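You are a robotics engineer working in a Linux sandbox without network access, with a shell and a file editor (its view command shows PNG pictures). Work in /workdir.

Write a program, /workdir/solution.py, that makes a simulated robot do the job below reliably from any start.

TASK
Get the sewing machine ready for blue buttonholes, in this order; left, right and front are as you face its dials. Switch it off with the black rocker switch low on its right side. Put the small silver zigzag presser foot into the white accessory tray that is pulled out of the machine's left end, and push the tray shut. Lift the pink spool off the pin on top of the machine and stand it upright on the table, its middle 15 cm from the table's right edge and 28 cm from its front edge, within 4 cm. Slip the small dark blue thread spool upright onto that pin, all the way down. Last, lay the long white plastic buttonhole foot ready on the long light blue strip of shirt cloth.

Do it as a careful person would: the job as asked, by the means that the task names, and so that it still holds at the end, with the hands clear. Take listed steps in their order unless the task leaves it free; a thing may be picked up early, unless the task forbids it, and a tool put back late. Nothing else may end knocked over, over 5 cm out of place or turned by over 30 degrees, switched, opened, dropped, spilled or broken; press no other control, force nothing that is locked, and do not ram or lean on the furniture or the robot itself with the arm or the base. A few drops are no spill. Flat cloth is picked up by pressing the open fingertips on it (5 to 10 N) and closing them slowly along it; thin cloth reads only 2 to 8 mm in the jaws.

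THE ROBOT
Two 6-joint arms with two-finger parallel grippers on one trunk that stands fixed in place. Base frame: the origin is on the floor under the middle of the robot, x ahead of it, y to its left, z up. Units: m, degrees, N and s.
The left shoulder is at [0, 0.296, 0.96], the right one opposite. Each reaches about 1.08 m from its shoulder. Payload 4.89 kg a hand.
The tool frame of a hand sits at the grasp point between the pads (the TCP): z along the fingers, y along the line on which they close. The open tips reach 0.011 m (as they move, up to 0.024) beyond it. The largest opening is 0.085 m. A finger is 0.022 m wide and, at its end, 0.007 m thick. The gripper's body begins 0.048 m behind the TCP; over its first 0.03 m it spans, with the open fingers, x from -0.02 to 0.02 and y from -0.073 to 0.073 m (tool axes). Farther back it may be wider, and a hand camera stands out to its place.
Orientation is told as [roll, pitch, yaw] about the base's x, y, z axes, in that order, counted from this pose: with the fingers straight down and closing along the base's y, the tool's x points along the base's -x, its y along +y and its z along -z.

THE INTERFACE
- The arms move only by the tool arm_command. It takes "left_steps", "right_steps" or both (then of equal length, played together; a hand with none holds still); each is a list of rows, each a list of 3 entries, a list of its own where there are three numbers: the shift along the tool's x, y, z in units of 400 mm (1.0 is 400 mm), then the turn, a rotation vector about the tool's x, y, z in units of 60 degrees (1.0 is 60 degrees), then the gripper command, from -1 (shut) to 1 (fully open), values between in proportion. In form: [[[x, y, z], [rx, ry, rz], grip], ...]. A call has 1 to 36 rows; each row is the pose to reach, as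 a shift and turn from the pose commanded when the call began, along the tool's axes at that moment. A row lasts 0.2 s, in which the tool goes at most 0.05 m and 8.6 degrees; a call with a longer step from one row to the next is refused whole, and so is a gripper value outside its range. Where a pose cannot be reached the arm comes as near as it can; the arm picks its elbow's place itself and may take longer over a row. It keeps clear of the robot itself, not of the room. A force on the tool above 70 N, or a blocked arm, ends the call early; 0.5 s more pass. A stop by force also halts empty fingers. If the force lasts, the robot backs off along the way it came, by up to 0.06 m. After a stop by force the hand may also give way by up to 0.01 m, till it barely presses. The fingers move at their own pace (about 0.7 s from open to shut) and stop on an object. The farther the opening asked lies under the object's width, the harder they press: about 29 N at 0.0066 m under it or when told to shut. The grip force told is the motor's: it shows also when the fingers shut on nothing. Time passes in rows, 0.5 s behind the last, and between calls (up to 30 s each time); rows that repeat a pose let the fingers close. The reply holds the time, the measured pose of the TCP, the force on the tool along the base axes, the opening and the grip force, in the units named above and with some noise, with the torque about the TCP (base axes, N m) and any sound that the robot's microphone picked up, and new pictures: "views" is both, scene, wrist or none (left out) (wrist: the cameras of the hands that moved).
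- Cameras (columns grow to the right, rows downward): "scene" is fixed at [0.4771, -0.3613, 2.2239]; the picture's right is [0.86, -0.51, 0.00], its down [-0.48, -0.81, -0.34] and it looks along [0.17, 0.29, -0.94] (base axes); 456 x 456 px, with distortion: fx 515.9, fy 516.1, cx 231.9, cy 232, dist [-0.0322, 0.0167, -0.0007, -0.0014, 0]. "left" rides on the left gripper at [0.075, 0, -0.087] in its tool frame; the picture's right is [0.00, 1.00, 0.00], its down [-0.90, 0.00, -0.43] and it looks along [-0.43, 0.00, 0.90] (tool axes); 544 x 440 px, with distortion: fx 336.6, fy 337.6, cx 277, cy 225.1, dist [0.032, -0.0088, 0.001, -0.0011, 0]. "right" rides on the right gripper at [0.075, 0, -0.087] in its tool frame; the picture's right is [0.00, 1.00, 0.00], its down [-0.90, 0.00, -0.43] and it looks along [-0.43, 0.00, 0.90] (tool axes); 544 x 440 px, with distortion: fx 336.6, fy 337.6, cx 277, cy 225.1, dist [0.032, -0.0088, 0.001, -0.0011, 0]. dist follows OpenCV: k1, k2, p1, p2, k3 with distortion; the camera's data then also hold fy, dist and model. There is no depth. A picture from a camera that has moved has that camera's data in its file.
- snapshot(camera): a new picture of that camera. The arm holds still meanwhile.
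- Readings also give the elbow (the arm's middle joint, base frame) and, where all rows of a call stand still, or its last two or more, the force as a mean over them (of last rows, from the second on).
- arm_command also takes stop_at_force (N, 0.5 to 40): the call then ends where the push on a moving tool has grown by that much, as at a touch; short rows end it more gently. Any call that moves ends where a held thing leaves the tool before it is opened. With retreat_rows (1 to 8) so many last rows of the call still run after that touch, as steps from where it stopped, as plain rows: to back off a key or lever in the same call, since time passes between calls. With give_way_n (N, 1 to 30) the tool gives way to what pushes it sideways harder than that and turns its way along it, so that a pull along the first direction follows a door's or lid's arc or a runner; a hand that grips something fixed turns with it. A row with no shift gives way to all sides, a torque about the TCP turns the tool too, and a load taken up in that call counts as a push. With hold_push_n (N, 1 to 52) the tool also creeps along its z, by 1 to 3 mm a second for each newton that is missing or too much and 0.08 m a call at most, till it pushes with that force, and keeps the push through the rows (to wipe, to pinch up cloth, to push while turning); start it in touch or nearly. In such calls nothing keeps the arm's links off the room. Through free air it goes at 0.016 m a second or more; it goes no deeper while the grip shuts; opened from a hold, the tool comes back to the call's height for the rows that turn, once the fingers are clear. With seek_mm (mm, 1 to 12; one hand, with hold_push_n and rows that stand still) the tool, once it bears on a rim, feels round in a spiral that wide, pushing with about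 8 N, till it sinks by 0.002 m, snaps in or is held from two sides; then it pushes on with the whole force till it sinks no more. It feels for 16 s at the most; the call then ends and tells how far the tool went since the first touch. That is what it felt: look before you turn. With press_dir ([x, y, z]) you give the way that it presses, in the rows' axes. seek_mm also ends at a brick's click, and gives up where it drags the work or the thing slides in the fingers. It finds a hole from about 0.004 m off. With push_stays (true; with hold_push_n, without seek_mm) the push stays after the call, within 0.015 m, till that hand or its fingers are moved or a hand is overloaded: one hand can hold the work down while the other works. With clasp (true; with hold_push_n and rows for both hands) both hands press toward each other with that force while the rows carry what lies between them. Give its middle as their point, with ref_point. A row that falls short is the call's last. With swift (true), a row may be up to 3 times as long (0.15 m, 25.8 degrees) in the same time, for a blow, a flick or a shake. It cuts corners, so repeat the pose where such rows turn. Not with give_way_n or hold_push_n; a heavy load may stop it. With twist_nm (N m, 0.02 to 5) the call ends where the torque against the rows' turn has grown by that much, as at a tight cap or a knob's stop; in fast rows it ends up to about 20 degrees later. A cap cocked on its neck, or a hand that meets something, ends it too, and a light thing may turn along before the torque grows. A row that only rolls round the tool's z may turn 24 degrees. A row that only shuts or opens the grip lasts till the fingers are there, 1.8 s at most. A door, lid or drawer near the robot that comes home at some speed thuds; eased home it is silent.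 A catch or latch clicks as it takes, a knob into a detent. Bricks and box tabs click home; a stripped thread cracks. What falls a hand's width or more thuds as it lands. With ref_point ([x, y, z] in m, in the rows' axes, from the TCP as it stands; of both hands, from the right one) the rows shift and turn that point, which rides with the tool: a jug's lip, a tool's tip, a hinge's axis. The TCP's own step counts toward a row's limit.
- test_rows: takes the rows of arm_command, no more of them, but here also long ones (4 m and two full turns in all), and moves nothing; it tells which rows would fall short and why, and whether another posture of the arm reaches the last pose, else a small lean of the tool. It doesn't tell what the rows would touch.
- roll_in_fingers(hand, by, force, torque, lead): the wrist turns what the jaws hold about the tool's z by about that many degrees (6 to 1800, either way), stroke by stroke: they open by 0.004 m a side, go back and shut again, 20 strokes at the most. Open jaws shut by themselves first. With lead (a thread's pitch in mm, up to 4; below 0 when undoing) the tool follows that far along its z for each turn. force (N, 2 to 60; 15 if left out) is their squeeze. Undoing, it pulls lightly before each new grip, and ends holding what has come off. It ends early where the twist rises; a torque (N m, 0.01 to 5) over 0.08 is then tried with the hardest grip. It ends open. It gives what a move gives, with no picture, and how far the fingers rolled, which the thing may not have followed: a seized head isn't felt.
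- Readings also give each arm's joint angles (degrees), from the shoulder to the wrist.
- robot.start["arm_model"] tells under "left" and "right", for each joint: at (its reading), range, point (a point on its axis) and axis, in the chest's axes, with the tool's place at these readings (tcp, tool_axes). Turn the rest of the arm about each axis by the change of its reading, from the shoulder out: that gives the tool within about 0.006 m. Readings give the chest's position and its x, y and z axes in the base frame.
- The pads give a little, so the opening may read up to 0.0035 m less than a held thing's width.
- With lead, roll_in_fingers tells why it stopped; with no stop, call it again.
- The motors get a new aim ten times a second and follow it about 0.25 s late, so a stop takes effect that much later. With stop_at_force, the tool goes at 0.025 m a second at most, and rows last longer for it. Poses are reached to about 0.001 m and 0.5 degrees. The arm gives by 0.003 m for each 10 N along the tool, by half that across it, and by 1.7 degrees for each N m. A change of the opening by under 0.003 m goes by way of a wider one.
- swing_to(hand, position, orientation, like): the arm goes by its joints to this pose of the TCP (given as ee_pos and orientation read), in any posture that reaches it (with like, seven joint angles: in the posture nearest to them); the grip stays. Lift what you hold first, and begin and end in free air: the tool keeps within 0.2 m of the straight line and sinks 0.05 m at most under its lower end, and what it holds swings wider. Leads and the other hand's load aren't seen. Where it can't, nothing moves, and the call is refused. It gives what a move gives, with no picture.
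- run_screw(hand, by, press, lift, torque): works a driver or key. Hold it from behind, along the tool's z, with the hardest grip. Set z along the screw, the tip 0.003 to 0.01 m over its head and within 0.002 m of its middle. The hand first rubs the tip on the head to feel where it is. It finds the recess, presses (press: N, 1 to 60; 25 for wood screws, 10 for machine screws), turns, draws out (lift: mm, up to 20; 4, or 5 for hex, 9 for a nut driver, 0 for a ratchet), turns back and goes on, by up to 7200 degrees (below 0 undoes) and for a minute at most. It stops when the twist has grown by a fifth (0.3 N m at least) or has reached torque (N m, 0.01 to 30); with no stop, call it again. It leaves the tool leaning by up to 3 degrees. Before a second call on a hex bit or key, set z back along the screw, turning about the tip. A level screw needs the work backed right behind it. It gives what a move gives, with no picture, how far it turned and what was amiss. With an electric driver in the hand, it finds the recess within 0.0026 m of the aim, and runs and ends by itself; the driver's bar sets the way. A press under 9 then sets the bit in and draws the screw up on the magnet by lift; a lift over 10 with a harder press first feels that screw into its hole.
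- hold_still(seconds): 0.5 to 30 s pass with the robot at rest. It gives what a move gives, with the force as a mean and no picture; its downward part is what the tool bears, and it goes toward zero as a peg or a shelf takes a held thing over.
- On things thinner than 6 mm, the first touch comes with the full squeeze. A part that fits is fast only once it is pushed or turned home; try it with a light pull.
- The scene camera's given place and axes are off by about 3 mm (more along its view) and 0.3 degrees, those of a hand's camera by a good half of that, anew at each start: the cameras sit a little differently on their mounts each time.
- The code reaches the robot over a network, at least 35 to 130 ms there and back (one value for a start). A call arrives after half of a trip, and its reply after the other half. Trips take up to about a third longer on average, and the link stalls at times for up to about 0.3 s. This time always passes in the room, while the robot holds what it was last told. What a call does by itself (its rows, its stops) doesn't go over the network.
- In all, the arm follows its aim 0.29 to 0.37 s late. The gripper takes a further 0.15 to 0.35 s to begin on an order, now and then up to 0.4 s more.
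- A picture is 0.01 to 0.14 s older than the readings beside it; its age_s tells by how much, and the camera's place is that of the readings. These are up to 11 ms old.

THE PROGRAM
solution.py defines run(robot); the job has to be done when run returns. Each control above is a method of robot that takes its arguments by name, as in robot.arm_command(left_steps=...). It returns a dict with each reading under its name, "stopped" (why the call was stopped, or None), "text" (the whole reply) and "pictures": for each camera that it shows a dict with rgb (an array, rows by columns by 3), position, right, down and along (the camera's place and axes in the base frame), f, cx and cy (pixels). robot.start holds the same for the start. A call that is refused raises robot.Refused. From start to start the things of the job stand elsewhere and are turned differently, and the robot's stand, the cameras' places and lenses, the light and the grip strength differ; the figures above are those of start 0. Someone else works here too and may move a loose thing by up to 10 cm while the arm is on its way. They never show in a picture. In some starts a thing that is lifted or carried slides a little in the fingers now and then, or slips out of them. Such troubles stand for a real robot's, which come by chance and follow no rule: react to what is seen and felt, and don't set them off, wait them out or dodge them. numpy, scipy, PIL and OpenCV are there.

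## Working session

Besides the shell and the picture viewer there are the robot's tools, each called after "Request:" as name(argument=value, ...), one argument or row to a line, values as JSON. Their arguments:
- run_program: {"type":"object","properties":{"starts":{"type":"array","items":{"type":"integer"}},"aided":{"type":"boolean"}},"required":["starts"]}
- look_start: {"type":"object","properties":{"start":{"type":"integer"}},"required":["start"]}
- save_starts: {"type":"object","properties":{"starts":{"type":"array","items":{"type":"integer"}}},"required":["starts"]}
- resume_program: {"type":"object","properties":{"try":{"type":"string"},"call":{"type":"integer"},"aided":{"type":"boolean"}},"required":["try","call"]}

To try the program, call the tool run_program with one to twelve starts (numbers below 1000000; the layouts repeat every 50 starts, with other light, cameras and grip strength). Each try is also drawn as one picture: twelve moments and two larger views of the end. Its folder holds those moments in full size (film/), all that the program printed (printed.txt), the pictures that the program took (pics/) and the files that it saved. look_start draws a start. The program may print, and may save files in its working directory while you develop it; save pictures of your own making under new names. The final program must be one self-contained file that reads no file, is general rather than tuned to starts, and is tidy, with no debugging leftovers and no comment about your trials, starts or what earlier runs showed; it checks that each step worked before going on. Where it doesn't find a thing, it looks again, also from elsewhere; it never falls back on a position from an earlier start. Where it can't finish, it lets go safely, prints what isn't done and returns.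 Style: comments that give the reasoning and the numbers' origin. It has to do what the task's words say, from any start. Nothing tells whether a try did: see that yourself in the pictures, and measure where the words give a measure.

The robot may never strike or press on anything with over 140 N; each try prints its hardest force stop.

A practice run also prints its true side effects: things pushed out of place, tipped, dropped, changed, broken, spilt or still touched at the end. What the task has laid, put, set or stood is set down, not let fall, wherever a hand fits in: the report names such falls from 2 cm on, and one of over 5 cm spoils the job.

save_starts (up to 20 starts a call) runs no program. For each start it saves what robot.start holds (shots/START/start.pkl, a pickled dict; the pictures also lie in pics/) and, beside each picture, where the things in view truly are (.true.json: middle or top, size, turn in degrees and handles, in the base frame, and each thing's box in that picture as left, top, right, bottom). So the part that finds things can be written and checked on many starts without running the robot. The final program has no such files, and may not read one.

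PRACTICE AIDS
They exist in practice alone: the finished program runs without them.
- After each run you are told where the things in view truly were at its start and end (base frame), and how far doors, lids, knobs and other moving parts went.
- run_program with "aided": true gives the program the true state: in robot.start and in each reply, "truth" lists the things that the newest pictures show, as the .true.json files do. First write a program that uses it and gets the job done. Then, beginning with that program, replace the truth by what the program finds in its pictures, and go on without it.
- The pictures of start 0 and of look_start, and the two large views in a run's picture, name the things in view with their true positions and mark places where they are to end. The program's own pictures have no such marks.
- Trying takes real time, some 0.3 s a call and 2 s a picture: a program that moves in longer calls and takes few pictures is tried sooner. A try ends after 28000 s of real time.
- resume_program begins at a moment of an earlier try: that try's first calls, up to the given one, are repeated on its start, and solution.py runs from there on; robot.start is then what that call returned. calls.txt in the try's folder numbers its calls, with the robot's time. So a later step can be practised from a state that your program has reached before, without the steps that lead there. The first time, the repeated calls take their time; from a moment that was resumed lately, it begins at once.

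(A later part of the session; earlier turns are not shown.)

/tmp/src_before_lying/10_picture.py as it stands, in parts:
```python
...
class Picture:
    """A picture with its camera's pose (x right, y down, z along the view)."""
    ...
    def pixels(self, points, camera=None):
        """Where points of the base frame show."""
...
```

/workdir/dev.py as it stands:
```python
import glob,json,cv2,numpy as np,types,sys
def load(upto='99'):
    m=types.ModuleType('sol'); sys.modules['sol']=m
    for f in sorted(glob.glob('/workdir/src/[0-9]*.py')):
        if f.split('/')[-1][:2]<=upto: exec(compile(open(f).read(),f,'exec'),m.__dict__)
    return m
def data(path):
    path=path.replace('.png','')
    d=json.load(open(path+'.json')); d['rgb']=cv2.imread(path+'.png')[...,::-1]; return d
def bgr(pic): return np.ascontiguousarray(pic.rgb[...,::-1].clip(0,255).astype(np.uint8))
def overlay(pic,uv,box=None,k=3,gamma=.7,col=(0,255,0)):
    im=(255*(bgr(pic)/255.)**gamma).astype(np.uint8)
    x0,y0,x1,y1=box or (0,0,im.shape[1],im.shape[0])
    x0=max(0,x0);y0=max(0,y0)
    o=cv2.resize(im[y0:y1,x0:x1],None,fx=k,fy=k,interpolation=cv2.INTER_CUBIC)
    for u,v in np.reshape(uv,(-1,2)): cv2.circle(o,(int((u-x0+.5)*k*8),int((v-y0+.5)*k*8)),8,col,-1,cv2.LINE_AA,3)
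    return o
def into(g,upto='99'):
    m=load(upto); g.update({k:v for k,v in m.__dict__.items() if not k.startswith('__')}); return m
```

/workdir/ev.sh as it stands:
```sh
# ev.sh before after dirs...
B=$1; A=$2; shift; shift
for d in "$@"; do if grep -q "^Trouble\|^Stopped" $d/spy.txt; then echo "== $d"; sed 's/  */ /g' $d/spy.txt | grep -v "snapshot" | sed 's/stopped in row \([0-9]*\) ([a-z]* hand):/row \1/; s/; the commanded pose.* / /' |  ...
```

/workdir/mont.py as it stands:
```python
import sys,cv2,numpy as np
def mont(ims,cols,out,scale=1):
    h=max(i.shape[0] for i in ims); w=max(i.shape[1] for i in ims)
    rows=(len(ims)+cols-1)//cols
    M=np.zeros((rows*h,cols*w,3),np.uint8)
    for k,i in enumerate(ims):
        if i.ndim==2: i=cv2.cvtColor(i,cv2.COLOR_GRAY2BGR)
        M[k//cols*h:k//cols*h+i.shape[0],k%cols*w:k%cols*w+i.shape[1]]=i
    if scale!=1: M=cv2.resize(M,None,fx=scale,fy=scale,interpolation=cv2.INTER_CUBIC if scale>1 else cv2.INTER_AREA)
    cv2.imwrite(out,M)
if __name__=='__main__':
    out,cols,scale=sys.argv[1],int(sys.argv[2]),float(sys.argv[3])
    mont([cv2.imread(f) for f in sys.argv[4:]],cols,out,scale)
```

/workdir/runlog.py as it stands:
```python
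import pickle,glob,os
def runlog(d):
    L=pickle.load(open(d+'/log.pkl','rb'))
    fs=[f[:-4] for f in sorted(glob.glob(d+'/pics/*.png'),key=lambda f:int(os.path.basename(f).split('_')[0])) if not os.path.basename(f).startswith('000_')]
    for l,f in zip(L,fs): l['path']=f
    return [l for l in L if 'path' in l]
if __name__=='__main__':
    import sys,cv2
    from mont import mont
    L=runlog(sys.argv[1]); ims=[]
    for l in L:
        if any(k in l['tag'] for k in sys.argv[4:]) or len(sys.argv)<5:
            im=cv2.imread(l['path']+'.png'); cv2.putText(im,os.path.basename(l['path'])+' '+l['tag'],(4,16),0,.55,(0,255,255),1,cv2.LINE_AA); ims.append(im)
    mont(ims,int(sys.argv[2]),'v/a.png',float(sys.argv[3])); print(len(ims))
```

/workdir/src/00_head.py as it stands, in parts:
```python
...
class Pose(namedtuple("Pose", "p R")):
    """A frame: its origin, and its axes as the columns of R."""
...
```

Request:
run_program(
  starts=[63,70,83,85,86,87,88,89,90,91,93,94],
)

```text
start 63: the program ran to its end; ended at 424 s after 197 calls; force stops 0; side effects: none; picture: runs/028_start63/film.png
truly, at the start (base frame, m): power switch middle [0.874, -0.049, 0.818], turned to 12.0 degrees (shut -12.0, open 12.0); zigzag presser foot middle [0.79, 0.327, 0.763], turned 93.0 degrees; accessory tray top [0.879, 0.312, 0.782], turned -90.0 degrees; accessory tray middle [0.871, 0.354, 0.812], slid to 0.1 (shut 0.0, open 0.1); thread spool middle [0.92, 0.024, 1.081], turned -59.0 degrees; table right end top [0.735, 0.14, 0.76], turned -90.0 degrees; thread spool middle [0.674, 0.049, 0.787], turned -1.0 degrees; spool pin top [0.92, 0.024, 1.054], turned -90.0 degrees; white buttonhole foot middle [0.667, 0.197, 0.764], turned 141.0 degrees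; shirt placket strip middle [0.482, 0.165, 0.761]
truly, at the end (base frame, m): power switch middle [0.874, -0.049, 0.818], turned to -12.0 degrees (shut -12.0, open 12.0); accessory tray middle [0.871, 0.254, 0.812], slid to 0.0 (shut 0.0, open 0.1); thread spool middle [0.697, 0.12, 0.787], turned -36.0 degrees; table right end top [0.735, 0.14, 0.76], turned -90.0 degrees; thread spool middle [0.919, 0.023, 1.081], turned -65.0 degrees; spool pin top [0.92, 0.024, 1.054], turned -90.0 degrees; white buttonhole foot middle [0.485, 0.173, 0.765], turned 176.0 degrees; shirt placket strip middle [0.482, 0.165, 0.761]
truly, parts that move: power switch turns from -12 (shut) to 12 (open) degrees: 12 at the start, -12 to 12 on the way, -12 at the end; accessory tray slides from 0 (shut) to 100 (open) mm: 100 at the start, -0 to 100 on the way, 0 at the end; winder spindle turns from 0 (shut) to 360 (open) degrees: -0 at the start, -0 to -0 on the way, -0 at the end; bobbin winder slides from 0 (shut) to 10 (open) mm: 0 at the start, 0 to 0 on the way, 0 at the end; stitch dial turns from -100 (shut) to 100 (open) degrees: -60 at the start, -60 to -60 on the way, -60 at the end; thread tension dial turns from -50 (shut) to 50 (open) degrees: -0 at the start, -0 to -0 on the way, -0 at the end; hand wheel turns from 0 (shut) to 360 (open) degrees: 0 at the start, 0 to 0 on the way, 0 at the end; stitch length dial turns from -90 (shut) to 90 (open) degrees: 45 at the start, 45 to 45 on the way, 45 at the end
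Trouble: the zigzag foot slipped out of the fingers.
All steps are done.

start 70: the program ran to its end; ended at 329 s after 169 calls; force stops 0; side effects: none; picture: runs/028_start70/film.png
truly, at the start (base frame, m): power switch middle [0.724, -0.299, 0.818], turned to 12.0 degrees (shut -12.0, open 12.0); zigzag presser foot middle [0.447, 0.061, 0.763], turned -154.0 degrees; accessory tray top [0.729, 0.062, 0.782], turned -90.0 degrees; accessory tray middle [0.721, 0.104, 0.812], slid to 0.1 (shut 0.0, open 0.1); thread spool middle [0.77, -0.226, 1.081], turned -59.0 degrees; table right end top [0.585, -0.11, 0.76], turned -90.0 degrees; thread spool middle [0.471, -0.209, 0.787], turned 111.0 degrees; spool pin top [0.77, -0.226, 1.054], turned -90.0 degrees; white buttonhole foot middle [0.552, -0.028, 0.764], turned -18.0 degrees; shirt placket strip middle [0.332, -0.085, 0.761]; winder spindle middle [0.726, -0.256, 1.06], turned to -0.0 degrees (shut 0.0, open 360.0); bobbin winder middle [0.726, -0.249, 1.056], slid to 0.0 (shut 0.0, open 0.01); stitch dial middle [0.681, -0.246, 1.0], turned to -60.0 degrees (shut -100.0, open 100.0); thread tension dial middle [0.684, -0.087, 1.008], turned to -0.0 degrees (shut -50.0, open 50.0); reverse key middle [0.687, -0.025, 0.972], slid to -0.0 (shut 0.0, open 0.003)
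truly, at the end (base frame, m): power switch middle [0.724, -0.299, 0.818], turned to -12.0 degrees (shut -12.0, open 12.0); accessory tray middle [0.721, 0.004, 0.812], slid to 0.0 (shut 0.0, open 0.1); thread spool middle [0.533, -0.15, 0.787], turned 0.0 degrees; table right end top [0.585, -0.11, 0.76], turned -90.0 degrees; thread spool middle [0.768, -0.226, 1.081], turned 42.0 degrees; spool pin top [0.77, -0.226, 1.054], turned -90.0 degrees; white buttonhole foot middle [0.331, -0.092, 0.765], turned -4.0 degrees; shirt placket strip middle [0.333, -0.085, 0.761]; winder spindle middle [0.726, -0.256, 1.06], turned to -0.0 degrees (shut 0.0, open 360.0); stitch dial middle [0.681, -0.246, 1.0], turned to -60.0 degrees (shut -100.0, open 100.0); bobbin winder middle [0.726, -0.249, 1.056], slid to 0.0 (shut 0.0, open 0.01); hand wheel middle [0.747, -0.309, 0.998], turned to 0.0 degrees (shut 0.0, open 360.0); stitch length dial middle [0.681, -0.246, 0.928], turned to 45.0 degrees (shut -90.0, open 90.0)
truly, parts that move: power switch turns from -12 (shut) to 12 (open) degrees: 12 at the start, -12 to 12 on the way, -12 at the end; accessory tray slides from 0 (shut) to 100 (open) mm: 100 at the start, -0 to 100 on the way, 0 at the end; winder spindle turns from 0 (shut) to 360 (open) degrees: -0 at the start, -0 to -0 on the way, -0 at the end; bobbin winder slides from 0 (shut) to 10 (open) mm: 0 at the start, 0 to 0 on the way, 0 at the end; stitch dial turns from -100 (shut) to 100 (open) degrees: -60 at the start, -60 to -60 on the way, -60 at the end; thread tension dial turns from -50 (shut) to 50 (open) degrees: -0 at the start, -0 to -0 on the way, -0 at the end; reverse key slides from 0 (shut) to 3 (open) mm: -0 at the start, -0 to -0 on the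 way, -0 at the end; thread take-up lever turns from 0 (shut) to 48 (open) degrees: 0 at the start, 0 to 0 on the way, 0 at the end
All steps are done.

start 83: the program ran to its end; ended at 337 s after 166 calls; force stops 0; side effects: none; picture: runs/028_start83/film.png
truly, at the start (base frame, m): power switch middle [0.824, -0.149, 0.818], turned to 12.0 degrees (shut -12.0, open 12.0); zigzag presser foot middle [0.542, 0.196, 0.763], turned 83.0 degrees; accessory tray top [0.829, 0.212, 0.782], turned -90.0 degrees; accessory tray middle [0.821, 0.254, 0.812], slid to 0.1 (shut 0.0, open 0.1); thread spool middle [0.87, -0.076, 1.081], turned -59.0 degrees; table right end top [0.685, 0.04, 0.76], turned -90.0 degrees; thread spool middle [0.627, -0.055, 0.787], turned 93.0 degrees; spool pin top [0.87, -0.076, 1.054], turned -90.0 degrees; white buttonhole foot middle [0.611, 0.18, 0.764], turned -33.0 degrees; shirt placket strip middle [0.432, 0.065, 0.761]
truly, at the end (base frame, m): power switch middle [0.824, -0.149, 0.818], turned to -12.0 degrees (shut -12.0, open 12.0); accessory tray middle [0.821, 0.154, 0.812], slid to 0.0 (shut 0.0, open 0.1); thread spool middle [0.634, 0.026, 0.787], turned -10.0 degrees; table right end top [0.685, 0.04, 0.76], turned -90.0 degrees; thread spool middle [0.87, -0.077, 1.081], turned 32.0 degrees; spool pin top [0.87, -0.076, 1.054], turned -90.0 degrees; white buttonhole foot middle [0.43, 0.056, 0.765], turned -4.0 degrees; shirt placket strip middle [0.432, 0.065, 0.761]
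truly, parts that move: power switch turns from -12 (shut) to 12 (open) degrees: 12 at the start, -12 to 12 on the way, -12 at the end; accessory tray slides from 0 (shut) to 100 (open) mm: 100 at the start, -0 to 100 on the way, 0 at the end; winder spindle turns from 0 (shut) to 360 (open) degrees: -0 at the start, -0 to -0 on the way, 0 at the end; bobbin winder slides from 0 (shut) to 10 (open) mm: 0 at the start, 0 to 0 on the way, 0 at the end; stitch dial turns from -100 (shut) to 100 (open) degrees: -60 at the start, -60 to -60 on the way, -60 at the end; thread tension dial turns from -50 (shut) to 50 (open) degrees: -0 at the start, -0 to -0 on the way, -0 at the end; hand wheel turns from 0 (shut) to 360 (open) degrees: 0 at the start, 0 to 0 on the way, 0 at the end; stitch length dial turns from -90 (shut) to 90 (open) degrees: 45 at the start, 45 to 45 on the way, 45 at the end
All steps are done.

start 85: the program ran to its end; ended at 349 s after 164 calls; force stops 0; side effects: none; picture: runs/028_start85/film.png
truly, at the start (base frame, m): power switch middle [0.874, -0.049, 0.818], turned to 12.0 degrees (shut -12.0, open 12.0); zigzag presser foot middle [0.707, 0.328, 0.763], turned -102.0 degrees; accessory tray top [0.879, 0.312, 0.782], turned -90.0 degrees; accessory tray middle [0.871, 0.354, 0.812], slid to 0.1 (shut 0.0, open 0.1); thread spool middle [0.92, 0.024, 1.081], turned -59.0 degrees; table right end top [0.735, 0.14, 0.76], turned -90.0 degrees; thread spool middle [0.735, 0.081, 0.787], turned -146.0 degrees; spool pin top [0.92, 0.024, 1.054], turned -90.0 degrees; white buttonhole foot middle [0.648, 0.202, 0.764], turned 168.0 degrees; shirt placket strip middle [0.482, 0.165, 0.761]
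truly, at the end (base frame, m): accessory tray middle [0.871, 0.254, 0.812], slid to 0.0 (shut 0.0, open 0.1); thread spool middle [0.676, 0.106, 0.787], turned -34.0 degrees; table right end top [0.735, 0.14, 0.76], turned -90.0 degrees; thread spool middle [0.92, 0.023, 1.081], turned 179.0 degrees; spool pin top [0.92, 0.024, 1.054], turned -90.0 degrees; white buttonhole foot middle [0.487, 0.174, 0.765], turned 176.0 degrees; shirt placket strip middle [0.482, 0.165, 0.761]
truly, parts that move: power switch turns from -12 (shut) to 12 (open) degrees: 12 at the start, -12 to 12 on the way, -12 at the end; accessory tray slides from 0 (shut) to 100 (open) mm: 100 at the start, -0 to 100 on the way, 0 at the end; winder spindle turns from 0 (shut) to 360 (open) degrees: -0 at the start, -0 to -0 on the way, 0 at the end; bobbin winder slides from 0 (shut) to 10 (open) mm: 0 at the start, 0 to 0 on the way, 0 at the end; stitch dial turns from -100 (shut) to 100 (open) degrees: -60 at the start, -60 to -60 on the way, -60 at the end; thread tension dial turns from -50 (shut) to 50 (open) degrees: -0 at the start, -0 to -0 on the way, -0 at the end; hand wheel turns from 0 (shut) to 360 (open) degrees: 0 at the start, 0 to 0 on the way, 0 at the end; stitch length dial turns from -90 (shut) to 90 (open) degrees: 45 at the start, 45 to 45 on the way, 45 at the end
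All steps are done.

start 86: the program ran to its end; ended at 333 s after 165 calls; force stops 0; side effects: none; picture: runs/028_start86/film.png
truly, at the start (base frame, m): power switch middle [0.874, -0.049, 0.818], turned to 12.0 degrees (shut -12.0, open 12.0); zigzag presser foot middle [0.704, 0.272, 0.763], turned 164.0 degrees; accessory tray top [0.879, 0.312, 0.782], turned -90.0 degrees; accessory tray middle [0.871, 0.354, 0.812], slid to 0.1 (shut 0.0, open 0.1); thread spool middle [0.92, 0.024, 1.081], turned -59.0 degrees; table right end top [0.735, 0.14, 0.76], turned -90.0 degrees; thread spool middle [0.623, 0.1, 0.787], turned -151.0 degrees; spool pin top [0.92, 0.024, 1.054], turned -90.0 degrees; white buttonhole foot middle [0.648, 0.208, 0.764], turned 2.0 degrees; shirt placket strip middle [0.482, 0.165, 0.761]
truly, at the end (base frame, m): power switch middle [0.874, -0.049, 0.818], turned to -12.0 degrees (shut -12.0, open 12.0); accessory tray middle [0.871, 0.254, 0.812], slid to 0.0 (shut 0.0, open 0.1); thread spool middle [0.7, 0.101, 0.787], turned -4.0 degrees; table right end top [0.735, 0.14, 0.76], turned -90.0 degrees; thread spool middle [0.92, 0.025, 1.081], turned 153.0 degrees; spool pin top [0.92, 0.024, 1.054], turned -90.0 degrees; white buttonhole foot middle [0.48, 0.157, 0.765], turned -4.0 degrees; shirt placket strip middle [0.483, 0.165, 0.761]
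truly, parts that move: power switch turns from -12 (shut) to 12 (open) degrees: 12 at the start, -12 to 12 on the way, -12 at the end; accessory tray slides from 0 (shut) to 100 (open) mm: 100 at the start, -0 to 100 on the way, 0 at the end; winder spindle turns from 0 (shut) to 360 (open) degrees: -0 at the start, -0 to -0 on the way, 0 at the end; bobbin winder slides from 0 (shut) to 10 (open) mm: 0 at the start, 0 to 0 on the way, 0 at the end; stitch dial turns from -100 (shut) to 100 (open) degrees: -60 at the start, -60 to -60 on the way, -60 at the end; thread tension dial turns from -50 (shut) to 50 (open) degrees: -0 at the start, -0 to -0 on the way, -0 at the end; hand wheel turns from 0 (shut) to 360 (open) degrees: 0 at the start, 0 to 0 on the way, 0 at the end; stitch length dial turns from -90 (shut) to 90 (open) degrees: 45 at the start, 45 to 45 on the way, 45 at the end
All steps are done.

start 87: the program ran to its end; ended at 340 s after 168 calls; force stops 0; side effects: none; picture: runs/028_start87/film.png
truly, at the start (base frame, m): power switch middle [0.874, -0.149, 0.818], turned to 12.0 degrees (shut -12.0, open 12.0); zigzag presser foot middle [0.582, 0.23, 0.763], turned 174.0 degrees; accessory tray top [0.879, 0.212, 0.782], turned -90.0 degrees; accessory tray middle [0.871, 0.254, 0.812], slid to 0.1 (shut 0.0, open 0.1); thread spool middle [0.92, -0.076, 1.081], turned -59.0 degrees; table right end top [0.735, 0.04, 0.76], turned -90.0 degrees; thread spool middle [0.573, -0.047, 0.787], turned -97.0 degrees; spool pin top [0.92, -0.076, 1.054], turned -90.0 degrees; white buttonhole foot middle [0.675, 0.117, 0.764], turned -40.0 degrees; shirt placket strip middle [0.482, 0.065, 0.761]
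truly, at the end (base frame, m): power switch middle [0.874, -0.149, 0.818], turned to -12.0 degrees (shut -12.0, open 12.0); accessory tray middle [0.871, 0.154, 0.812], slid to 0.0 (shut 0.0, open 0.1); thread spool middle [0.686, 0.001, 0.787], turned -10.0 degrees; table right end top [0.735, 0.04, 0.76], turned -90.0 degrees; thread spool middle [0.92, -0.076, 1.081], turned -166.0 degrees; spool pin top [0.92, -0.076, 1.054], turned -90.0 degrees; white buttonhole foot middle [0.48, 0.057, 0.765], turned -3.0 degrees; shirt placket strip middle [0.482, 0.065, 0.761]
truly, parts that move: power switch turns from -12 (shut) to 12 (open) degrees: 12 at the start, -12 to 12 on the way, -12 at the end; accessory tray slides from 0 (shut) to 100 (open) mm: 100 at the start, -0 to 100 on the way, 0 at the end; winder spindle turns from 0 (shut) to 360 (open) degrees: -0 at the start, -0 to -0 on the way, -0 at the end; bobbin winder slides from 0 (shut) to 10 (open) mm: 0 at the start, 0 to 0 on the way, 0 at the end; stitch dial turns from -100 (shut) to 100 (open) degrees: -60 at the start, -60 to -60 on the way, -60 at the end; thread tension dial turns from -50 (shut) to 50 (open) degrees: -0 at the start, -0 to -0 on the way, -0 at the end; hand wheel turns from 0 (shut) to 360 (open) degrees: 0 at the start, 0 to 0 on the way, 0 at the end; stitch length dial turns from -90 (shut) to 90 (open) degrees: 45 at the start, 45 to 45 on the way, 45 at the end
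All steps are done.

start 88: the program ran to its end; ended at 339 s after 177 calls; force stops 0; side effects: none; picture: runs/028_start88/film.png
truly, at the start (base frame, m): power switch middle [0.724, 0.101, 0.818], turned to 12.0 degrees (shut -12.0, open 12.0); zigzag presser foot middle [0.521, 0.4, 0.763], turned 67.0 degrees; accessory tray middle [0.721, 0.504, 0.812], slid to 0.1 (shut 0.0, open 0.1); thread spool middle [0.77, 0.174, 1.081], turned -59.0 degrees; table right end top [0.585, 0.29, 0.76], turned -90.0 degrees; thread spool middle [0.553, 0.197, 0.787], turned 178.0 degrees; spool pin top [0.77, 0.174, 1.054], turned -90.0 degrees; white buttonhole foot middle [0.543, 0.332, 0.764], turned -59.0 degrees; shirt placket strip middle [0.332, 0.315, 0.761]; winder spindle middle [0.726, 0.144, 1.06], turned to -0.0 degrees (shut 0.0, open 360.0); bobbin winder middle [0.726, 0.151, 1.056], slid to 0.0 (shut 0.0, open 0.01); stitch dial middle [0.681, 0.154, 1.0], turned to -60.0 degrees (shut -100.0, open 100.0)
truly, at the end (base frame, m): power switch middle [0.724, 0.101, 0.818], turned to -12.0 degrees (shut -12.0, open 12.0); accessory tray middle [0.721, 0.404, 0.812], slid to 0.0 (shut 0.0, open 0.1); thread spool middle [0.533, 0.254, 0.787], turned -9.0 degrees; table right end top [0.585, 0.29, 0.76], turned -90.0 degrees; thread spool middle [0.771, 0.174, 1.081], turned 130.0 degrees; spool pin top [0.77, 0.174, 1.054], turned -90.0 degrees; white buttonhole foot middle [0.332, 0.305, 0.765], turned -4.0 degrees; shirt placket strip middle [0.332, 0.315, 0.761]; thread tension dial middle [0.684, 0.313, 1.008], turned to 0.0 degrees (shut -50.0, open 50.0); reverse key middle [0.687, 0.375, 0.972], slid to -0.0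 (shut 0.0, open 0.003); start and stop key middle [0.687, 0.375, 0.946], slid to -0.0 (shut 0.0, open 0.003); stitch dial middle [0.681, 0.154, 1.0], turned to -60.0 degrees (shut -100.0, open 100.0); bobbin winder middle [0.726, 0.151, 1.056], slid to 0.0 (shut 0.0, open 0.01); winder spindle middle [0.726, 0.144, 1.06], turned to -0.0 degrees (shut 0.0, open 360.0)
truly, parts that move: power switch turns from -12 (shut) to 12 (open) degrees: 12 at the start, -12 to 12 on the way, -12 at the end; accessory tray slides from 0 (shut) to 100 (open) mm: 100 at the start, -0 to 100 on the way, 0 at the end; winder spindle turns from 0 (shut) to 360 (open) degrees: -0 at the start, -0 to -0 on the way, -0 at the end; bobbin winder slides from 0 (shut) to 10 (open) mm: 0 at the start, 0 to 0 on the way, 0 at the end; stitch dial turns from -100 (shut) to 100 (open) degrees: -60 at the start, -60 to -60 on the way, -60 at the end; thread tension dial turns from -50 (shut) to 50 (open) degrees: -0 at the start, -0 to -0 on the way, 0 at the end; reverse key slides from 0 (shut) to 3 (open) mm: -0 at the start, -0 to -0 on the way, -0 at the end; start and stop key slides from 0 (shut) to 3 (open) mm: -0 at the start, -0 to -0 on the way, -0 at the end
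Trouble: the buttonhole foot slipped out of the fingers.
All steps are done.

start 89: the program ran to its end; ended at 497 s after 241 calls; force stops 0; side effects: none; picture: runs/028_start89/film.png
truly, at the start (base frame, m): power switch middle [0.774, -0.049, 0.818], turned to 12.0 degrees (shut -12.0, open 12.0); zigzag presser foot middle [0.49, 0.221, 0.763], turned -73.0 degrees; accessory tray top [0.779, 0.312, 0.782], turned -90.0 degrees; accessory tray middle [0.771, 0.354, 0.812], slid to 0.1 (shut 0.0, open 0.1); thread spool middle [0.82, 0.024, 1.081], turned -59.0 degrees; table right end top [0.635, 0.14, 0.76], turned -90.0 degrees; thread spool middle [0.501, 0.078, 0.787], turned -40.0 degrees; spool pin top [0.82, 0.024, 1.054], turned -90.0 degrees; white buttonhole foot middle [0.592, 0.197, 0.764], turned -43.0 degrees; shirt placket strip middle [0.382, 0.165, 0.761]; thread tension dial middle [0.734, 0.163, 1.008], turned to -0.0 degrees (shut -50.0, open 50.0); reverse key middle [0.737, 0.225, 0.972], slid to -0.0 (shut 0.0, open 0.003); start and stop key middle [0.737, 0.225, 0.946], slid to -0.0 (shut 0.0, open 0.003)
truly, at the end (base frame, m): power switch middle [0.774, -0.049, 0.818], turned to -12.0 degrees (shut -12.0, open 12.0); accessory tray middle [0.771, 0.254, 0.812], slid to 0.0 (shut 0.0, open 0.1); thread spool middle [0.589, 0.092, 0.787], turned -7.0 degrees; table right end top [0.635, 0.14, 0.76], turned -90.0 degrees; thread spool middle [0.821, 0.025, 1.081], turned -113.0 degrees; spool pin top [0.82, 0.024, 1.054], turned -90.0 degrees; white buttonhole foot middle [0.386, 0.152, 0.765], turned -5.0 degrees; shirt placket strip middle [0.388, 0.165, 0.761]
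truly, parts that move: power switch turns from -12 (shut) to 12 (open) degrees: 12 at the start, -12 to 12 on the way, -12 at the end; accessory tray slides from 0 (shut) to 100 (open) mm: 100 at the start, -0 to 100 on the way, 0 at the end; thread tension dial turns from -50 (shut) to 50 (open) degrees: -0 at the start, -0 to -0 on the way, -0 at the end; reverse key slides from 0 (shut) to 3 (open) mm: -0 at the start, -0 to -0 on the way, -0 at the end; start and stop key slides from 0 (shut) to 3 (open) mm: -0 at the start, -0 to -0 on the way, -0 at the end; winder spindle turns from 0 (shut) to 360 (open) degrees: -0 at the start, -0 to -0 on the way, 0 at the end; bobbin winder slides from 0 (shut) to 10 (open) mm: 0 at the start, 0 to 0 on the way, 0 at the end; stitch dial turns from -100 (shut) to 100 (open) degrees: -60 at the start, -60 to -60 on the way, -60 at the end
Trouble: the zigzag foot slipped out of the fingers.
Trouble: the fingers missed the buttonhole foot.
Trouble: the buttonhole foot slipped out of the fingers.
Trouble: the buttonhole foot slipped out of the fingers.
All steps are done.

start 90: the program ran to its end; ended at 335 s after 171 calls; force stops 0; side effects: none; picture: runs/028_start90/film.png
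truly, at the start (base frame, m): power switch middle [0.824, -0.099, 0.818], turned to 12.0 degrees (shut -12.0, open 12.0); zigzag presser foot middle [0.698, 0.167, 0.763], turned 50.0 degrees; accessory tray middle [0.821, 0.304, 0.812], slid to 0.1 (shut 0.0, open 0.1); thread spool middle [0.87, -0.026, 1.081], turned -59.0 degrees; table right end top [0.685, 0.09, 0.76], turned -90.0 degrees; thread spool middle [0.602, -0.006, 0.787], turned 68.0 degrees; spool pin top [0.87, -0.026, 1.054], turned -90.0 degrees; white buttonhole foot middle [0.639, 0.116, 0.764], turned 80.0 degrees; shirt placket strip middle [0.432, 0.115, 0.761]
truly, at the end (base frame, m): power switch middle [0.824, -0.099, 0.818], turned to -12.0 degrees (shut -12.0, open 12.0); accessory tray middle [0.821, 0.204, 0.812], slid to 0.0 (shut 0.0, open 0.1); thread spool middle [0.636, 0.054, 0.787], turned -44.0 degrees; table right end top [0.685, 0.09, 0.76], turned -90.0 degrees; thread spool middle [0.871, -0.026, 1.081], turned 2.0 degrees; white buttonhole foot middle [0.436, 0.125, 0.765], turned 176.0 degrees; shirt placket strip middle [0.433, 0.115, 0.761]
truly, parts that move: power switch turns from -12 (shut) to 12 (open) degrees: 12 at the start, -12 to 12 on the way, -12 at the end; accessory tray slides from 0 (shut) to 100 (open) mm: 100 at the start, -0 to 100 on the way, 0 at the end; winder spindle turns from 0 (shut) to 360 (open) degrees: -0 at the start, -0 to -0 on the way, -0 at the end; bobbin winder slides from 0 (shut) to 10 (open) mm: 0 at the start, 0 to 0 on the way, 0 at the end; stitch dial turns from -100 (shut) to 100 (open) degrees: -60 at the start, -60 to -60 on the way, -60 at the end; thread tension dial turns from -50 (shut) to 50 (open)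 degrees: -0 at the start, -0 to -0 on the way, 0 at the end; hand wheel turns from 0 (shut) to 360 (open) degrees: 0 at the start, 0 to 0 on the way, 0 at the end; stitch length dial turns from -90 (shut) to 90 (open) degrees: 45 at the start, 45 to 45 on the way, 45 at the end
All steps are done.

start 91: the program ran to its end; ended at 359 s after 185 calls; force stops 0; side effects: none; picture: runs/028_start91/film.png
truly, at the start (base frame, m): power switch middle [0.774, -0.149, 0.818], turned to 12.0 degrees (shut -12.0, open 12.0); zigzag presser foot middle [0.513, 0.206, 0.763], turned -141.0 degrees; accessory tray top [0.779, 0.212, 0.782], turned -90.0 degrees; accessory tray middle [0.771, 0.254, 0.812], slid to 0.1 (shut 0.0, open 0.1); thread spool middle [0.82, -0.076, 1.081], turned -59.0 degrees; table right end top [0.635, 0.04, 0.76], turned -90.0 degrees; thread spool middle [0.533, -0.023, 0.787], turned -137.0 degrees; spool pin top [0.82, -0.076, 1.054], turned -90.0 degrees; white buttonhole foot middle [0.559, 0.126, 0.764], turned -71.0 degrees; shirt placket strip middle [0.382, 0.065, 0.761]; winder spindle middle [0.776, -0.106, 1.06], turned to -0.0 degrees (shut 0.0, open 360.0); stitch dial middle [0.731, -0.096, 1.0], turned to -60.0 degrees (shut -100.0, open 100.0); bobbin winder middle [0.776, -0.099, 1.056], slid to 0.0 (shut 0.0, open 0.01); hand wheel middle [0.797, -0.159, 0.998], turned to 0.0 degrees (shut 0.0, open 360.0)
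truly, at the end (base frame, m): accessory tray middle [0.771, 0.154, 0.812], slid to 0.0 (shut 0.0, open 0.1); thread spool middle [0.598, 0.009, 0.787], turned 8.0 degrees; table right end top [0.635, 0.04, 0.76], turned -90.0 degrees; thread spool middle [0.819, -0.076, 1.081], turned 152.0 degrees; white buttonhole foot middle [0.379, 0.056, 0.765], turned -4.0 degrees; shirt placket strip middle [0.383, 0.066, 0.761]
truly, parts that move: power switch turns from -12 (shut) to 12 (open) degrees: 12 at the start, -12 to 12 on the way, -12 at the end; accessory tray slides from 0 (shut) to 100 (open) mm: 100 at the start, -0 to 100 on the way, 0 at the end; winder spindle turns from 0 (shut) to 360 (open) degrees: -0 at the start, -0 to -0 on the way, -0 at the end; stitch dial turns from -100 (shut) to 100 (open) degrees: -60 at the start, -60 to -60 on the way, -60 at the end; bobbin winder slides from 0 (shut) to 10 (open) mm: 0 at the start, 0 to 0 on the way, 0 at the end; hand wheel turns from 0 (shut) to 360 (open) degrees: 0 at the start, 0 to 0 on the way, 0 at the end; reverse key slides from 0 (shut) to 3 (open) mm: -0 at the start, -0 to -0 on the way, -0 at the end; thread tension dial turns from -50 (shut) to 50 (open) degrees: -0 at the start, -0 to -0 on the way, -0 at the end
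Trouble: the fingertips did not come down beside the buttonhole foot.
All steps are done.

start 93: the program ran to its end; ended at 382 s after 185 calls; force stops 0; side effects: none; picture: runs/028_start93/film.png
truly, at the start (base frame, m): power switch middle [0.874, -0.149, 0.818], turned to 12.0 degrees (shut -12.0, open 12.0); zigzag presser foot middle [0.571, 0.115, 0.763], turned -16.0 degrees; accessory tray top [0.879, 0.212, 0.782], turned -90.0 degrees; accessory tray middle [0.871, 0.254, 0.812], slid to 0.1 (shut 0.0, open 0.1); thread spool middle [0.92, -0.076, 1.081], turned -59.0 degrees; table right end top [0.735, 0.04, 0.76], turned -90.0 degrees; thread spool middle [0.635, -0.059, 0.787], turned -100.0 degrees; spool pin top [0.92, -0.076, 1.054], turned -90.0 degrees; white buttonhole foot middle [0.726, 0.088, 0.764], turned -14.0 degrees; shirt placket strip middle [0.482, 0.065, 0.761]
truly, at the end (base frame, m): power switch middle [0.874, -0.149, 0.818], turned to -12.0 degrees (shut -12.0, open 12.0); accessory tray middle [0.871, 0.154, 0.812], slid to 0.0 (shut 0.0, open 0.1); thread spool middle [0.684, -0.003, 0.787], turned -50.0 degrees; table right end top [0.735, 0.04, 0.76], turned -90.0 degrees; thread spool middle [0.92, -0.077, 1.081], turned -160.0 degrees; spool pin top [0.92, -0.076, 1.054], turned -90.0 degrees; white buttonhole foot middle [0.481, 0.056, 0.765], turned -4.0 degrees; shirt placket strip middle [0.482, 0.064, 0.761]
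truly, parts that move: power switch turns from -12 (shut) to 12 (open) degrees: 12 at the start, -12 to 12 on the way, -12 at the end; accessory tray slides from 0 (shut) to 100 (open) mm: 100 at the start, -0 to 100 on the way, 0 at the end; winder spindle turns from 0 (shut) to 360 (open) degrees: -0 at the start, -0 to -0 on the way, -0 at the end; bobbin winder slides from 0 (shut) to 10 (open) mm: 0 at the start, 0 to 0 on the way, 0 at the end; stitch dial turns from -100 (shut) to 100 (open) degrees: -60 at the start, -60 to -60 on the way, -60 at the end; thread tension dial turns from -50 (shut) to 50 (open) degrees: -0 at the start, -0 to -0 on the way, -0 at the end; hand wheel turns from 0 (shut) to 360 (open) degrees: 0 at the start, 0 to 0 on the way, 0 at the end; stitch length dial turns from -90 (shut) to 90 (open) degrees: 45 at the start, 45 to 45 on the way, 45 at the end
Trouble: the fingers missed the zigzag foot.
All steps are done.

start 94: the program ran to its end; ended at 347 s after 166 calls; force stops 0; side effects: none; picture: runs/028_start94/film.png
truly, at the start (base frame, m): power switch middle [0.824, -0.049, 0.818], turned to 12.0 degrees (shut -12.0, open 12.0); zigzag presser foot middle [0.537, 0.233, 0.763], turned -80.0 degrees; accessory tray top [0.829, 0.312, 0.782], turned -90.0 degrees; accessory tray middle [0.821, 0.354, 0.812], slid to 0.1 (shut 0.0, open 0.1); thread spool middle [0.87, 0.024, 1.081], turned -59.0 degrees; table right end top [0.685, 0.14, 0.76], turned -90.0 degrees; thread spool middle [0.582, 0.076, 0.787], turned 86.0 degrees; spool pin top [0.87, 0.024, 1.054], turned -90.0 degrees; white buttonhole foot middle [0.616, 0.189, 0.764], turned 146.0 degrees; shirt placket strip middle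 [0.432, 0.165, 0.761]
truly, at the end (base frame, m): accessory tray middle [0.821, 0.254, 0.812], slid to 0.0 (shut 0.0, open 0.1); thread spool middle [0.657, 0.1, 0.787], turned -4.0 degrees; table right end top [0.685, 0.14, 0.76], turned -90.0 degrees; thread spool middle [0.87, 0.024, 1.081], turned 11.0 degrees; spool pin top [0.87, 0.024, 1.054], turned -90.0 degrees; white buttonhole foot middle [0.434, 0.173, 0.765], turned 176.0 degrees; shirt placket strip middle [0.432, 0.165, 0.761]
truly, parts that move: power switch turns from -12 (shut) to 12 (open) degrees: 12 at the start, -12 to 12 on the way, -12 at the end; accessory tray slides from 0 (shut) to 100 (open) mm: 100 at the start, -0 to 100 on the way, 0 at the end; thread tension dial turns from -50 (shut) to 50 (open) degrees: -0 at the start, -0 to -0 on the way, 0 at the end; winder spindle turns from 0 (shut) to 360 (open) degrees: -0 at the start, -0 to -0 on the way, 0 at the end; bobbin winder slides from 0 (shut) to 10 (open) mm: 0 at the start, 0 to 0 on the way, 0 at the end; stitch dial turns from -100 (shut) to 100 (open) degrees: -60 at the start, -60 to -60 on the way, -60 at the end; hand wheel turns from 0 (shut) to 360 (open) degrees: 0 at the start, 0 to 0 on the way, -0 at the end; stitch length dial turns from -90 (shut) to 90 (open) degrees: 45 at the start, 45 to 45 on the way, 45 at the end
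All steps are done.
```

```bash
cd /workdir; bash ev.sh 7 5 runs/028_start63 runs/028_start88 runs/028_start89 runs/028_start91 | cut -c1-170
```

```text
== runs/028_start63
 = note blue - | butt - | clot - | zigz [0.7896 0.3269] 3 2.2s
 42 90.6 l 1 [0.7931, 0.3258, 0.8537] [-0.1, -0.2, 2.8] F [0.1, -0.1, 0.2] w 0.0305 take_foot
 43 92.0 l 3 [0.7944, 0.3276, 0.7982] [0.2, 0.2, 3.3] F [-0.5, -0.7, -0.1] w 0.0305 take_foot
 44 95.4 l 16 stop=2.5 [0.7949, 0.3269, 0.7835] [-0.1, -0.1, 3.3] F [-0.1, 0.0, 0.5] w 0.0305 TOUCH take_foot
 45 96.8 l 1 [0.7952, 0.3274, 0.7845] [-0.1, -0.2, 3.2] F [-0.5, 1.1, 2.1] w 0.016 take_foot
 46 98.0 l 1 [0.7952, 0.3274, 0.7845] [-0.1, -0.1, 3.2] F [0.2, 1.4, 2.9] w 0.016 take_foot
 47 100.3 l 4 [0.7939, 0.3275, 0.853] [-0.1, -0.2, 3.2] F [0.2, 0.1, 0.5] w 0.0001 row 4 the held thing left the tool stow_zigzag_foot
Trouble: the zigzag foot slipped out of the fingers.
 48 101.9 l 4 [0.7942, 0.3271, 0.9225] [-0.1, -0.2, 3.2] F [0.5, -0.2, -0.6] w 0.0001 rise
 50 108.7 l 25 [0.8628, 0.3844, 0.9314] [0.1, 19.9, 135.1] F [0.6, -0.8, -0.8] w 0.0001 foot_in_tray
 51 110.7 l 1 [0.8628, 0.3844, 0.9314] [0.0, 19.9, 135.1] F [-0.6, -0.4, -0.3] w 0.085 foot_in_tray
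 = bin_change 0.0 0.0s
 54 114.0 l 5 [0.7779, 0.3538, 0.9513] [-0.3, 19.9, 119.9] F [0.5, -0.5, 0.3] w 0.085 find
== runs/028_start88
 135 255.6 r 2 [0.5348, 0.3236, 0.7993] [0.0, 0.0, 30.9] F [0.5, 0.0, -0.6] w 0.0349 take_foot
 136 256.7 r 2 [0.5348, 0.3238, 0.798] [0.0, 0.0, 30.9] F [-1.1, -0.5, 0.1] w 0.0349 take_foot
 137 260.1 r 16 stop=2.5 [0.5357, 0.3243, 0.7831] [0.0, 0.0, 30.9] F [0.0, 0.8, -0.3] w 0.0349 TOUCH take_foot
 138 261.4 r 1 [0.5353, 0.3248, 0.784] [0.0, 0.0, 30.9] F [1.0, -0.4, 2.6] w 0.0208 take_foot
 139 262.3 r 1 [0.5352, 0.3248, 0.784] [0.0, 0.0, 30.9] F [0.5, 0.1, 2.2] w 0.0208 take_foot
 140 263.4 r 2 [0.535, 0.3246, 0.8012] [0.0, 0.0, 30.9] F [-0.7, -0.2, -0.2] w 0.0208 lay_buttonhole_foot
 141 266.1 r 6 [0.4328, 0.3086, 0.8011] [-0.1, 0.0, 58.5] F [-0.6, -0.8, 0.2] w 0.0 row 6 the held thing left the tool lay_buttonhole_foot
Trouble: the buttonhole foot slipped out of the fingers.
 142 267.2 r 2 [0.4321, 0.3078, 0.8318] [-0.1, -0.1, 58.5] F [-0.1, -1.0, -0.2] w 0.0 rise
 143 269.2 r 1 [0.4321, 0.3079, 0.832] [-0.1, -0.1, 58.5] F [-0.1, 0.3, 0.2] w 0.0851 find
 145 275.6 r 22 [0.3459, 0.2932, 1.0712] [0.2, 19.8, -59.7] F [-0.1, 0.1, -0.3] w 0.0851 find
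 = note butt [0.4551 0.3191] -128 | clot [0.3338 0.3149] 86 | pink - 1.8s
 148 280.8 r 7 [0.4634, 0.2901, 0.9529] [-0.1, 19.9, -75.1] F [-0.5, -0.7, -0.3] w 0.0851 find
== runs/028_start89
 = note blue - | butt - | clot - | zigz [0.4903 0.2208] -162 2.4s
 43 96.7 l 1 [0.4845, 0.2182, 0.8535] [-0.1, 0.0, -163.1] F [0.6, -0.6, 0.5] w 0.03 take_foot
 44 98.1 l 3 [0.4853, 0.22, 0.798] [-0.1, -0.1, -162.1] F [-0.2, 0.6, 0.0] w 0.03 take_foot
 45 101.2 l 15 stop=2.5 [0.4859, 0.2196, 0.7835] [-0.1, 0.0, -162.1] F [-0.1, 0.4, 1.3] w 0.03 TOUCH take_foot
 46 102.6 l 1 [0.4863, 0.2192, 0.7842] [0.0, 0.0, -162.1] F [-0.5, -0.6, 2.7] w 0.0161 take_foot
 47 104.0 l 1 [0.4863, 0.2193, 0.7842] [0.0, 0.0, -162.1] F [-0.6, -0.5, 3.1] w 0.0161 take_foot
 48 106.5 l 4 [0.4848, 0.2207, 0.8547] [0.0, 0.1, -162.1] F [0.3, -0.3, 0.3] w 0.0 row 4 the held thing left the tool stow_zigzag_foot
Trouble: the zigzag foot slipped out of the fingers.
 50 113.7 l 22 [0.6017, 0.2952, 0.9148] [-10.0, -3.7, -18.4] F [0.2, -0.1, -0.6] w 0.0 foot_in_tray
 51 118.9 l 22 [0.7795, 0.3908, 0.9305] [0.4, 20.1, 104.9] F [0.1, 0.3, 0.2] w 0.0 foot_in_tray
 52 120.9 l 1 [0.7799, 0.3906, 0.9303] [0.3, 20.1, 104.9] F [0.7, 0.1, 1.1] w 0.0852 foot_in_tray
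 = bin_change 0.0 0.0s
 55 125.9 l 11 [0.4927, 0.2499, 0.9513] [-0.1, 19.9, 75.2] F [-0.5, 0.0, 0.2] w 0.0852 find
--
 158 336.8 l 18 [0.5865, 0.1883, 0.8538] [-0.1, -0.2, 48.1] F [0.4, 0.2, -0.7] w 0.0851 take_foot
 = note butt [0.5924 0.1948] -132 | clot - | pink [0.5892 0.0926] 1 1.3s
 160 340.1 l 1 [0.5865, 0.1883, 0.8536] [-0.1, -0.2, 48.1] F [-0.9, 0.1, -0.7] w 0.0347 take_foot
 161 341.5 l 3 [0.5854, 0.187, 0.7979] [-0.1, -0.2, 48.1] F [-0.1, -0.3, 0.0] w 0.0347 take_foot
 162 344.7 l 16 stop=2.5 [0.586, 0.186, 0.7831] [-0.1, -0.2, 47.6] F [-0.4, 0.6, 0.4] w 0.0347 TOUCH take_foot
 163 346.1 l 1 [0.5851, 0.1861, 0.7842] [0.0, -0.1, 47.6] F [-1.9, -0.1, 3.6] w 0.0164 take_foot
 164 347.9 l 1 [0.585, 0.1861, 0.7839] [0.0, 0.0, 47.6] F [0.0, 0.1, 0.9] w 0.0 take_foot
Trouble: the fingers missed the buttonhole foot.
 165 349.7 l 5 [0.5839, 0.1869, 0.8744] [0.0, -0.1, 47.6] F [0.5, 0.1, -0.9] w 0.0 rise
 166 351.8 l 1 [0.5839, 0.1869, 0.8743] [0.0, -0.1, 47.6] F [0.0, -0.5, 0.3] w 0.0845 find
 168 356.2 l 9 [0.4069, 0.1767, 1.0734] [-0.3, 20.1, 30.0] F [-0.4, -0.5, -0.1] w 0.0845 find
 = note butt [0.5935 0.2498] -138 | clot [0.383 0.1643] 86 | pink - 1.3s
 171 361.4 l 9 [0.6163, 0.2707, 0.9511] [0.1, 20.1, 44.9] F [-0.2, 0.6, 0.0] w 0.0845 find
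--
 179 373.8 l 2 [0.5863, 0.2426, 0.799] [0.1, 0.0, 42.0] F [-0.4, -0.6, -0.2] w 0.0352 take_foot
 180 377.1 l 16 stop=2.5 [0.5866, 0.2423, 0.7831] [0.1, 0.0, 42.0] F [0.5, 0.5, -0.1] w 0.0352 TOUCH take_foot
 181 378.4 l 1 [0.5872, 0.242, 0.784] [0.0, 0.0, 41.6] F [0.1, -0.4, 2.7] w 0.021 take_foot
 182 379.9 l 1 [0.5873, 0.242, 0.784] [0.0, 0.0, 41.6] F [-0.2, -0.1, 1.1] w 0.021 take_foot
 183 381.1 l 2 [0.5859, 0.2422, 0.8007] [0.0, 0.0, 41.6] F [-0.2, -0.4, 0.1] w 0.021 lay_buttonhole_foot
 184 383.3 l 6 [0.4844, 0.1939, 0.8011] [-0.3, 0.1, 63.9] F [-0.1, -0.8, 0.6] w 0.021 lay_buttonhole_foot
 185 385.1 l 6 [0.4111, 0.159, 0.804] [0.0, 0.3, 79.3] F [0.0, 1.0, 0.2] w 0.0 row 6 the held thing left the tool lay_buttonhole_foot
Trouble: the buttonhole foot slipped out of the fingers.
 186 386.9 l 5 [0.4113, 0.1592, 0.8933] [-0.2, 0.3, 79.2] F [-0.2, -0.6, 0.4] w 0.0 rise
 187 389.0 l 1 [0.4118, 0.159, 0.8934] [-0.1, 0.2, 79.2] F [0.3, -0.4, -0.9] w 0.0853 find
 189 393.5 l 13 [0.3607, 0.1777, 1.0707] [0.0, 20.2, 150.0] F [0.0, 0.5, 0.7] w 0.0853 find
 = note butt [0.4206 0.1791] -105 | clot [0.3806 0.1636] 86 | pink - 1.7s
 192 398.2 l 6 [0.395, 0.1946, 0.9529] [0.0, 20.2, 149.9] F [0.4, -0.3, -0.4] w 0.0853 find
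--
 197 408.2 l 1 [0.4187, 0.1687, 0.8533] [-0.1, -0.2, 74.8] F [1.0, 0.2, 0.0] w 0.0354 take_foot
 198 409.6 l 3 [0.4167, 0.1685, 0.7984] [0.0, -0.2, 74.8] F [0.5, 0.1, 0.0] w 0.0354 take_foot
 199 412.8 l 16 stop=2.5 [0.4169, 0.1686, 0.784] [0.0, 0.3, 74.8] F [0.0, -0.4, 0.8] w 0.0354 TOUCH take_foot
 200 414.2 l 1 [0.417, 0.1688, 0.785] [0.2, 0.3, 74.8] F [-0.3, 0.0, 3.3] w 0.0207 take_foot
 201 415.4 l 1 [0.4172, 0.1687, 0.7849] [0.1, 0.3, 74.8] F [-4.6, 2.0, 19.6] w 0.0207 take_foot
 202 416.6 l 2 [0.4165, 0.1686, 0.8015] [0.1, 0.3, 74.8] F [0.3, -0.5, 0.2] w 0.0207 lay_buttonhole_foot
 203 419.1 l 2 [0.3988, 0.1569, 0.8014] [0.0, 0.2, 80.4] F [0.2, -0.3, 0.8] w 0.0 row 2 the held thing left the tool lay_buttonhole_foot
Trouble: the buttonhole foot slipped out of the fingers.
 204 420.9 l 5 [0.398, 0.1572, 0.8917] [0.0, 0.2, 80.4] F [1.0, -0.4, -0.9] w 0.0 rise
 205 423.0 l 1 [0.3981, 0.1572, 0.8916] [0.1, 0.2, 80.4] F [-0.2, 0.0, -0.2] w 0.0846 find
 207 427.3 l 13 [0.3596, 0.1768, 1.072] [0.0, 19.9, 149.8] F [-0.6, 1.0, -0.2] w 0.0846 find
 = note butt [0.4028 0.1668] -100 | clot [0.3886 0.1627] 85 | pink - 1.8s
 210 432.3 l 6 [0.3773, 0.1826, 0.9525] [-0.1, 20.2, 150.2] F [0.0, 0.2, 0.4] w 0.0846 find
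== runs/028_start91
 141 276.9 l 8 [0.5872, 0.1397, 0.9511] [0.1, 19.9, 29.9] F [0.0, 0.3, 0.4] w 0.0853 find
 = note butt [0.559 0.1243] -161 | clot - | pink [0.5968 0.009 ] 1 1.1s
 144 281.0 l 6 [0.5494, 0.1204, 0.8546] [0.0, 0.2, 18.8] F [0.0, -0.3, -0.9] w 0.0853 take_foot
 = note butt [0.559 0.1243] -161 | clot - | pink - 1.5s
 146 284.1 l 1 [0.5492, 0.1207, 0.8536] [0.0, 0.2, 18.8] F [-0.3, 0.4, 0.9] w 0.0346 take_foot
 147 285.4 l 3 [0.5485, 0.1213, 0.798] [0.0, 0.3, 18.8] F [-0.6, -0.4, 0.5] w 0.0346 take_foot
 148 287.5 l 16 stop=2.5 [0.549, 0.1197, 0.7911] [0.0, 0.2, 18.8] F [-0.1, -0.9, -0.5] w 0.0346 TOUCH take_foot
Trouble: the fingertips did not come down beside the buttonhole foot.
 149 289.2 l 5 [0.5481, 0.1204, 0.8819] [-0.1, 0.1, 18.4] F [0.1, 0.3, -0.5] w 0.0346 rise
 150 291.1 l 1 [0.548, 0.1202, 0.8822] [0.0, 0.1, 18.4] F [-0.9, 0.2, 0.2] w 0.085 find
 152 294.7 l 9 [0.4044, 0.0729, 1.0697] [0.0, 19.6, 15.1] F [-0.2, 0.6, 0.6] w 0.085 find
 = note butt [0.5144 0.0849] -156 | clot [0.3821 0.0649] 86 | pink [0.5958 0.0086] 1 1.2s
 155 299.4 l 7 [0.5395, 0.1003, 0.953] [-0.1, 20.0, 29.9] F [-0.9, 0.4, 0.6] w 0.085 find
```

```bash
cd /workdir; cat > t28.py <<'P'
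from dev import *
from runlog import runlog
from mont import mont
into(globals()); ims=[]
for d in ('026_start76','028_start63','028_start89'):
    L=[l for l in runlog('runs/'+d) if l['tag'].endswith('stow_zigzag_foot/take_foot') or 'foot_in_tray' in l['tag']]
    L=[l for l in L if 'take_foot' in l['tag']][-2:]+[L[-1]]
    for l in L:
        pic=Picture(data(l['path']))
        if 'tray' in l['tag']: c=pic.pixels(Pose(*l['machine'])([-.041,.3,.785])).astype(int)
        else: c=pic.pixels(pic.camera.p*[1,1,0]+[0,0,.76]+(pic.camera.R[:,1]*[1,1,0])*.083).astype(int)
        ims.append(overlay(pic,[],(c[0]-70,c[1]-60,c[0]+70,c[1]+60),k=3))
mont(ims,3,'v/a.png',.9)
P
python3 t28.py
```

```text
(no output)
```

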